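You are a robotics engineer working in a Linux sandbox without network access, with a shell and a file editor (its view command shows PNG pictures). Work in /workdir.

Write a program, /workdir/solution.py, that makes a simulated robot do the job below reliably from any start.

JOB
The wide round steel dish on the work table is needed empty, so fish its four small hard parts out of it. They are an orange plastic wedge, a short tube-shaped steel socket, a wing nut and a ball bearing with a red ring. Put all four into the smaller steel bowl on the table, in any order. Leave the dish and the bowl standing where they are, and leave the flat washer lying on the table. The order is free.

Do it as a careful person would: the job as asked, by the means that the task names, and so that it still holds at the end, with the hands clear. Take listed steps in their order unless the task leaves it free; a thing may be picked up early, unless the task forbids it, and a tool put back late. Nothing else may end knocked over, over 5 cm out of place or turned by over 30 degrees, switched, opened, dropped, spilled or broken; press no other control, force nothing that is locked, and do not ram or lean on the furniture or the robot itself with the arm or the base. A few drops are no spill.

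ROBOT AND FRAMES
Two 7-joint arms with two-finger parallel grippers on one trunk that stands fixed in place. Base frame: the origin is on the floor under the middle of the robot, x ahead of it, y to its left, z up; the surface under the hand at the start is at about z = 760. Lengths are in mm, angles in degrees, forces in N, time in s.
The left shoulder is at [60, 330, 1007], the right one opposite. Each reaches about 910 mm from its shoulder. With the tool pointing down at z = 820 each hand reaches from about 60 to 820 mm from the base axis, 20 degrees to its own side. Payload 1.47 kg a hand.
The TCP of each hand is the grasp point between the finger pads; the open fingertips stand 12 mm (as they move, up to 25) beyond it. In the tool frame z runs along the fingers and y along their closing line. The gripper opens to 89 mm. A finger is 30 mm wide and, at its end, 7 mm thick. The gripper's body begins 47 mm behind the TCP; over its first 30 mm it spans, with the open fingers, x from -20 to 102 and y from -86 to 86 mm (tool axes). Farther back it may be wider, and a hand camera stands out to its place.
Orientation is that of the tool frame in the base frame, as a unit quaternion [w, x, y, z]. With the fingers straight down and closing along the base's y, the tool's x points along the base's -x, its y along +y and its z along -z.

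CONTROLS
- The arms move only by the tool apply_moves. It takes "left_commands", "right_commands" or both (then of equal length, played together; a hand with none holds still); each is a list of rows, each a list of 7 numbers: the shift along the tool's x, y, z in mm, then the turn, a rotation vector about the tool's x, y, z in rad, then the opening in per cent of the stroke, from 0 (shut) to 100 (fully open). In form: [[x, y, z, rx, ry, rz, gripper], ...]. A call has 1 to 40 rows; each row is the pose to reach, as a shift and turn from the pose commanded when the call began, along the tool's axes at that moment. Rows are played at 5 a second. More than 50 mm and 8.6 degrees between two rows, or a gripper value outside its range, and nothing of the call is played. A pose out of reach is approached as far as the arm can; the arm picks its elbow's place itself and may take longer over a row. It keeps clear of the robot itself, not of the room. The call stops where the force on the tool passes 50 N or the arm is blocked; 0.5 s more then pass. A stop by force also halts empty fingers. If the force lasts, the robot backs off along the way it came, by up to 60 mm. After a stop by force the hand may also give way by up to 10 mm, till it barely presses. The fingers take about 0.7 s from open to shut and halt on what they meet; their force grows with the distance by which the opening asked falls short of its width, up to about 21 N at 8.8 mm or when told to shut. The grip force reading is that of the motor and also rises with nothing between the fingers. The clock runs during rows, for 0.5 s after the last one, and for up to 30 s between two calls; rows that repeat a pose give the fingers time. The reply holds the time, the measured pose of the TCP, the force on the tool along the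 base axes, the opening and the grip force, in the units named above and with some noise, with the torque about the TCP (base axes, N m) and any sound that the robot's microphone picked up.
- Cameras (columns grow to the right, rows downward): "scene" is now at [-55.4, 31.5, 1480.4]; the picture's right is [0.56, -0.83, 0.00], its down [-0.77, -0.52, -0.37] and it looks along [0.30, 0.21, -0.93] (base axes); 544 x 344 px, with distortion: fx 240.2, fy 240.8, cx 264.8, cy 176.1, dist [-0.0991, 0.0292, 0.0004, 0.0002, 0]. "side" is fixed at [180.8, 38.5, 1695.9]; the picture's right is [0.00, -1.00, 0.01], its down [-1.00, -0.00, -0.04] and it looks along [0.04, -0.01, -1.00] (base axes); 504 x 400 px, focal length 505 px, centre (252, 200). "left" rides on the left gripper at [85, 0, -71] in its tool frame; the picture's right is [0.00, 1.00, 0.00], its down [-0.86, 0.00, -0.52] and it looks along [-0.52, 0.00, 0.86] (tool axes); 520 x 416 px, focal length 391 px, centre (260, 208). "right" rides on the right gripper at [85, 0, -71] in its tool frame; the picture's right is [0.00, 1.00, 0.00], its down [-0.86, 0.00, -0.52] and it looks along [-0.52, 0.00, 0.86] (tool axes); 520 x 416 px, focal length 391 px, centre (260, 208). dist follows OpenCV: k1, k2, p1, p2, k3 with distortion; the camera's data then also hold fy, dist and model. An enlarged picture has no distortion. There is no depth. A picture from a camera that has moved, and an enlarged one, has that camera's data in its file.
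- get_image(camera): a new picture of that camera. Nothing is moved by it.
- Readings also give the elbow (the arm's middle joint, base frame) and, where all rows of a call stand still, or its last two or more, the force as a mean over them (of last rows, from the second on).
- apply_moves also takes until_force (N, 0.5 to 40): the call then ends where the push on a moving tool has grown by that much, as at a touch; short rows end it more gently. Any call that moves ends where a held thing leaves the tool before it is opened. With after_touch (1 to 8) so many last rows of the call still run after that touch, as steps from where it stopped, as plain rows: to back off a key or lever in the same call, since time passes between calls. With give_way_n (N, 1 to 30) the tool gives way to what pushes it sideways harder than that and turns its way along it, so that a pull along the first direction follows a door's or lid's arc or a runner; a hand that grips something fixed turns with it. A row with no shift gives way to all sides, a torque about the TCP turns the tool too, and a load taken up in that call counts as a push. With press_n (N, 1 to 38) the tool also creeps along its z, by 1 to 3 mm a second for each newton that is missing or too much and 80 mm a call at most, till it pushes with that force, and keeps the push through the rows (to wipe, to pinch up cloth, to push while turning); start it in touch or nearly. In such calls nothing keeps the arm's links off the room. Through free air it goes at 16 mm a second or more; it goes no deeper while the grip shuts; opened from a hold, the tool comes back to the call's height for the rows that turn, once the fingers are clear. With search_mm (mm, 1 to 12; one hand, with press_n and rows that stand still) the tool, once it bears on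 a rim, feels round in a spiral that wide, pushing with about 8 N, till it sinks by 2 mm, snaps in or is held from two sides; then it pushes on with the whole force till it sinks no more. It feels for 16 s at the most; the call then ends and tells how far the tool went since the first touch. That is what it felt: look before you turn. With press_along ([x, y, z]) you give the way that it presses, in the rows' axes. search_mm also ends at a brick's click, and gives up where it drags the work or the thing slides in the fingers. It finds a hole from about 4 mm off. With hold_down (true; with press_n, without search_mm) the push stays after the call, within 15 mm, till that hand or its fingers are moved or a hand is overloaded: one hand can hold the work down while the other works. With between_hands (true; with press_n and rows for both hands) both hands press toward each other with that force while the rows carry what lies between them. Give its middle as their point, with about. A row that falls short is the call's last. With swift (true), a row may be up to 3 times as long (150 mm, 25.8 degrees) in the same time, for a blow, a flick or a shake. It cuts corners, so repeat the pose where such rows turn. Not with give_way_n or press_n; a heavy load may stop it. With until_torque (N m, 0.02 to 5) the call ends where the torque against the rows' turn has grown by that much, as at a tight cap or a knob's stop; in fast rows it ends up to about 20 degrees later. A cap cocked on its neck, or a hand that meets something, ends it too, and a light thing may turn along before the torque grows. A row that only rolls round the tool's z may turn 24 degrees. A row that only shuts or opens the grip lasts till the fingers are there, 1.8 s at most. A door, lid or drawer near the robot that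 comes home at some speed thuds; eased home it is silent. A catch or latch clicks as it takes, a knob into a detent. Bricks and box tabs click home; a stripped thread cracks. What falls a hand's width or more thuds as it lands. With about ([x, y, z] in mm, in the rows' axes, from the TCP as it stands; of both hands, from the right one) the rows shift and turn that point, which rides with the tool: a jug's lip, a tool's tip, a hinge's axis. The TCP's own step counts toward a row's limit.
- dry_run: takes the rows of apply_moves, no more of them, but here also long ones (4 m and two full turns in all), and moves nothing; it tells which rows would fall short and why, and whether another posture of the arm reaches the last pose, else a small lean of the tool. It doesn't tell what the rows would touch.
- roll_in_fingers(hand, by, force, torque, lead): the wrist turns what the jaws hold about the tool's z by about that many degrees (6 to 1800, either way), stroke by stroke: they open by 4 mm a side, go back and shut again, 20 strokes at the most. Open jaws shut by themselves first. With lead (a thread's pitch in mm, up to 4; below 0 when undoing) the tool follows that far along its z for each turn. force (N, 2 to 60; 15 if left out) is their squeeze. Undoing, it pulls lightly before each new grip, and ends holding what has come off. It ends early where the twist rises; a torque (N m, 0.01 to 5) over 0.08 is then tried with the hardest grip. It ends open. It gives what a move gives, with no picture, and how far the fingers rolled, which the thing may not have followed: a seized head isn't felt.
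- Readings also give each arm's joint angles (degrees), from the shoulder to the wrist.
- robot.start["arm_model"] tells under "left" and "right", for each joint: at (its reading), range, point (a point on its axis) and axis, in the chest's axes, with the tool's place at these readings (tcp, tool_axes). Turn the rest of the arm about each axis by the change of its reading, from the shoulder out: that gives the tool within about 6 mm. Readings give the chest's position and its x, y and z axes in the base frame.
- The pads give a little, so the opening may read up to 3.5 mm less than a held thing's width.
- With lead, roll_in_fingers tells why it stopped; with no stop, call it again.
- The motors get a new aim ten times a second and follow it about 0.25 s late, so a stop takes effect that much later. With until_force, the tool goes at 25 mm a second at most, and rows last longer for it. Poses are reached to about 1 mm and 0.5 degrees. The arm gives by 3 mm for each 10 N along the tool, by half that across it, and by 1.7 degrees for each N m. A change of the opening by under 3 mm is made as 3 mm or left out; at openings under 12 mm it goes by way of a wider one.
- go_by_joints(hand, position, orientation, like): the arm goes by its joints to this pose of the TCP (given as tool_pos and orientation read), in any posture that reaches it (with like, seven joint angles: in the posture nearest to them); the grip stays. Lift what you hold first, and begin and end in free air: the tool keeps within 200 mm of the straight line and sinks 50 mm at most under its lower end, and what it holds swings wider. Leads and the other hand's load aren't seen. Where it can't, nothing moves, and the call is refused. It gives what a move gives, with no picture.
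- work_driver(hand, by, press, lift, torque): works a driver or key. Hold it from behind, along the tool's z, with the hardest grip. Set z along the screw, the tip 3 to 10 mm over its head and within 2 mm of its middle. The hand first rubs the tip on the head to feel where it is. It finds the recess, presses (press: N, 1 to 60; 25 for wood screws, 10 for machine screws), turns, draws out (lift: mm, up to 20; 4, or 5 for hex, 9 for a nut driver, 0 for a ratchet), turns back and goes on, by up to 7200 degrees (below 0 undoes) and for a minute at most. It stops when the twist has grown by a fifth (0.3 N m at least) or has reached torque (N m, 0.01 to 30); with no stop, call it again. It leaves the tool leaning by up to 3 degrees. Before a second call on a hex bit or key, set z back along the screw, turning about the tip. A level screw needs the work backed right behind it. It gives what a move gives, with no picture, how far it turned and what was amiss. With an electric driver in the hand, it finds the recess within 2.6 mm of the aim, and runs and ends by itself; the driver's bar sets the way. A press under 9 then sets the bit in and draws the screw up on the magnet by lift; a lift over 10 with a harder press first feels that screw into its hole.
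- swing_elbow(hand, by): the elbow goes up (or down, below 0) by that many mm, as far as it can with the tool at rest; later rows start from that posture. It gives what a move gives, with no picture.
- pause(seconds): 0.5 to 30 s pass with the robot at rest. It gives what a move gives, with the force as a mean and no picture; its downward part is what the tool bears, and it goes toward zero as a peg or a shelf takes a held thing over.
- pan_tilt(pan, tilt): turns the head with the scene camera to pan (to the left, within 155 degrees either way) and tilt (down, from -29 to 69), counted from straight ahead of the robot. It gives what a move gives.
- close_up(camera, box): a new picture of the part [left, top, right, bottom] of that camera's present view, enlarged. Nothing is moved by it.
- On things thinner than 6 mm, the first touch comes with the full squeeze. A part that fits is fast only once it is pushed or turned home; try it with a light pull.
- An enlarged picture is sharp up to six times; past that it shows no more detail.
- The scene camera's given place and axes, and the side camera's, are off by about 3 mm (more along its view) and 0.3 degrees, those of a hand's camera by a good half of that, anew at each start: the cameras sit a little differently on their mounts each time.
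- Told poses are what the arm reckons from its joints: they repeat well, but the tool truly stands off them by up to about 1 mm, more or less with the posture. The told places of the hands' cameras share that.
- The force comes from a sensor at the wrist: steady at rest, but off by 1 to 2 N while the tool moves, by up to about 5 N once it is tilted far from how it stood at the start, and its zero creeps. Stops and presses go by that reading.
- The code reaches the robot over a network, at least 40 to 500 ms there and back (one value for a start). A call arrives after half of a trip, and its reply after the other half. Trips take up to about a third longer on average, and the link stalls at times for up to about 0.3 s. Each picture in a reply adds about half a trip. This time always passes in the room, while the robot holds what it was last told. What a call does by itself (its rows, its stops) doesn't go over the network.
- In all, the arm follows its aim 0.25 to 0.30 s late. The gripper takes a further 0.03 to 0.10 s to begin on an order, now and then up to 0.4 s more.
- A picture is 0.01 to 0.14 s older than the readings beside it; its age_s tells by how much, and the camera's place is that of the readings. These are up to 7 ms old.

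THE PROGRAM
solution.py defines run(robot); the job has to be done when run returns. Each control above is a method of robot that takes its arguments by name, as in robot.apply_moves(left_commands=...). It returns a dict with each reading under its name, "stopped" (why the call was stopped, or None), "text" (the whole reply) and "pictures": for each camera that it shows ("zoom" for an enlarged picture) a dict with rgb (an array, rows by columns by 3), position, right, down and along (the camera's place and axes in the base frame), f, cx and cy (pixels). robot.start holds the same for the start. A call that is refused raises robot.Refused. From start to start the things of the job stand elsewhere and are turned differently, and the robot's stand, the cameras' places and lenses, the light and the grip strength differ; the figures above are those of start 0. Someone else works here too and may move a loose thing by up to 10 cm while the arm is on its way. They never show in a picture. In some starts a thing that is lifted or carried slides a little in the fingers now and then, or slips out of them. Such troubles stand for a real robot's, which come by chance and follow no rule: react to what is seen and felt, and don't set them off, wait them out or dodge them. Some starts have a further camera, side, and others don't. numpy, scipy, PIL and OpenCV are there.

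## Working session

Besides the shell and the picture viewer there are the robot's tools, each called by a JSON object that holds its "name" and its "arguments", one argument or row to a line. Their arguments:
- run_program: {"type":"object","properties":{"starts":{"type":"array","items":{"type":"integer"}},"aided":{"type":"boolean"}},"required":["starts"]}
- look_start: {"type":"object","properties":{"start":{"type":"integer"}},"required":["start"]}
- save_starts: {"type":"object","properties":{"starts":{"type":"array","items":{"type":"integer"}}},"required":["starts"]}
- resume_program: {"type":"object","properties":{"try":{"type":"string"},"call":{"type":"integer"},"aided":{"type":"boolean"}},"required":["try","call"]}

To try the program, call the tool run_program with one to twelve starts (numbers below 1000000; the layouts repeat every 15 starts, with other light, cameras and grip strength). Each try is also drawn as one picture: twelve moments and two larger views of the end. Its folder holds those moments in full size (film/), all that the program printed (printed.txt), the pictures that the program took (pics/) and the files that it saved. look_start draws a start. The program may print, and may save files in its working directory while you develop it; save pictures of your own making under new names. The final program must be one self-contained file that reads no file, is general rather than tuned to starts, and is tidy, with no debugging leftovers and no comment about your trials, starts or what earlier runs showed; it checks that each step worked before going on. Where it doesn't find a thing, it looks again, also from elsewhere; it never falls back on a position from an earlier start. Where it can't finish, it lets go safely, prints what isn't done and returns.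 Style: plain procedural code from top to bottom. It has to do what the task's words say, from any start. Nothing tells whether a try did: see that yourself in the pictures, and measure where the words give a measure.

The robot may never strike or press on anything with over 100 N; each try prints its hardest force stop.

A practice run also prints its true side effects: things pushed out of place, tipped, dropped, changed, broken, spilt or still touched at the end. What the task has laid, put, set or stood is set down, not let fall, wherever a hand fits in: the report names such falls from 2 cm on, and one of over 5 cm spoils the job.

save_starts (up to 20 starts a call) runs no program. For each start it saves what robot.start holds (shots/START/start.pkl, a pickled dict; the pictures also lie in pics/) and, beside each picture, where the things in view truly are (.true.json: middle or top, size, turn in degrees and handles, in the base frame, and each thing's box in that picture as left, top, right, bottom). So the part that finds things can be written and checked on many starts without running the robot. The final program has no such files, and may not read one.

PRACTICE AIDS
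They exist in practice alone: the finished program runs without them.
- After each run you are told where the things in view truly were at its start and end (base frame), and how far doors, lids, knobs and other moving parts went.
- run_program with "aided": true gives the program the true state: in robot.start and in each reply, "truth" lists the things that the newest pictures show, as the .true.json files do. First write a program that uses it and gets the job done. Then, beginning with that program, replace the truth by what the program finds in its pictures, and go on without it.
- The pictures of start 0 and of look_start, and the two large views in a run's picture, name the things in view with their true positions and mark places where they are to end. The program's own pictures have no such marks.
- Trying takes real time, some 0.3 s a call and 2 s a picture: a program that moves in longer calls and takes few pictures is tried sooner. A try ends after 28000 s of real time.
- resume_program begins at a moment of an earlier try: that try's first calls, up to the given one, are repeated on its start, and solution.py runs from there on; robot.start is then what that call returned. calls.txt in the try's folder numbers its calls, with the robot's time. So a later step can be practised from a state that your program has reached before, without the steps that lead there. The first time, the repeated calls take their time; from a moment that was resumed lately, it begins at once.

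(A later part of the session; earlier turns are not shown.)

View /workdir/view/g.png

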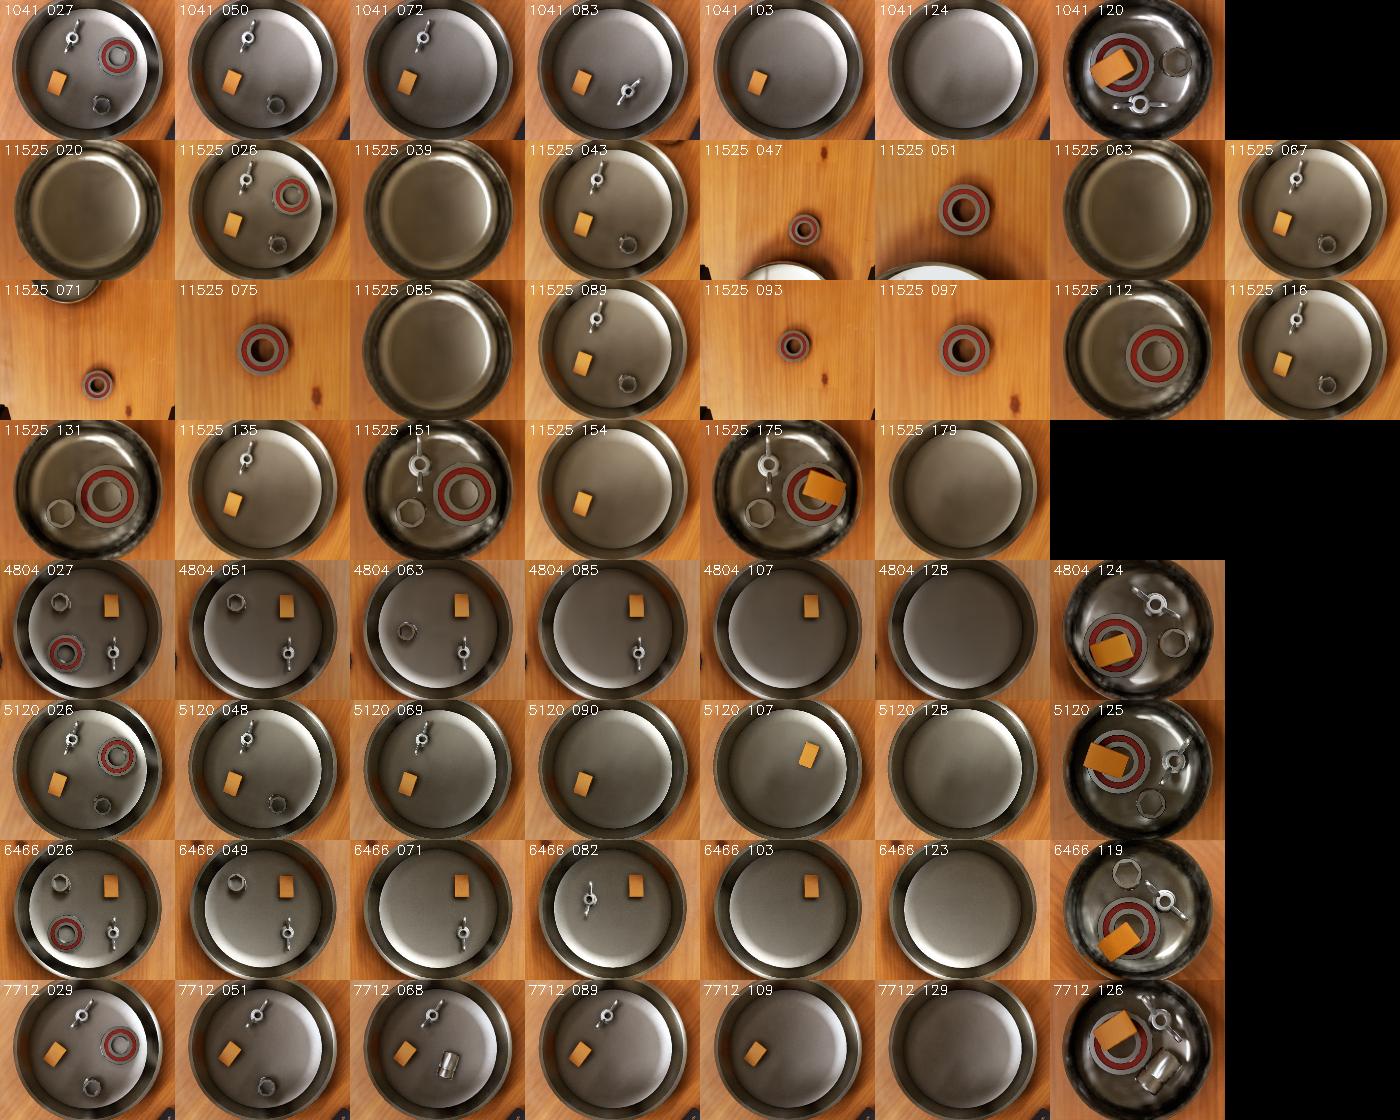

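```bash
cd /workdir && awk '{printf "%s:%s(%.1f) ", $1, substr($4,1,2), $2-p; p=$2}' runs/023_start5120/calls.txt | tr ' ' '\n' | sed -n 66,101p | tr '\n' ' '; echo; cmp solution.py runs/023_start11525/solution.py && cmp solution.py main.py && echo "solution.py is the tried program"; grep -nE 'open\(|pickle|truth|imwrite|\.save\(' solution.py | wc -l
```

```text
66:cl(0.6) 67:ap(6.1) 68:ge(0.4) 69:cl(0.6) 70:ap(6.0) 71:sw(1.2) 72:ge(0.4) 73:ap(3.5) 74:ap(1.4) 75:ap(1.3) 76:ap(1.5) 77:ap(3.0) 78:sw(1.2) 79:ge(0.4) 80:cl(0.7) 81:ap(7.0) 82:ge(0.5) 83:cl(0.6) 84:ap(7.0) 85:sw(1.3) 86:ge(0.5) 87:ap(3.5) 88:ap(1.3) 89:ap(1.7) 90:ap(4.4) 91:ge(0.4) 92:ap(3.7) 93:ap(1.3) 94:ap(1.7) 95:ap(2.9) 96:sw(1.6) 97:ge(0.5) 98:cl(0.5) 99:ap(6.2) 100:ge(0.5) 101:cl(0.6) 
solution.py is the tried program
0
```

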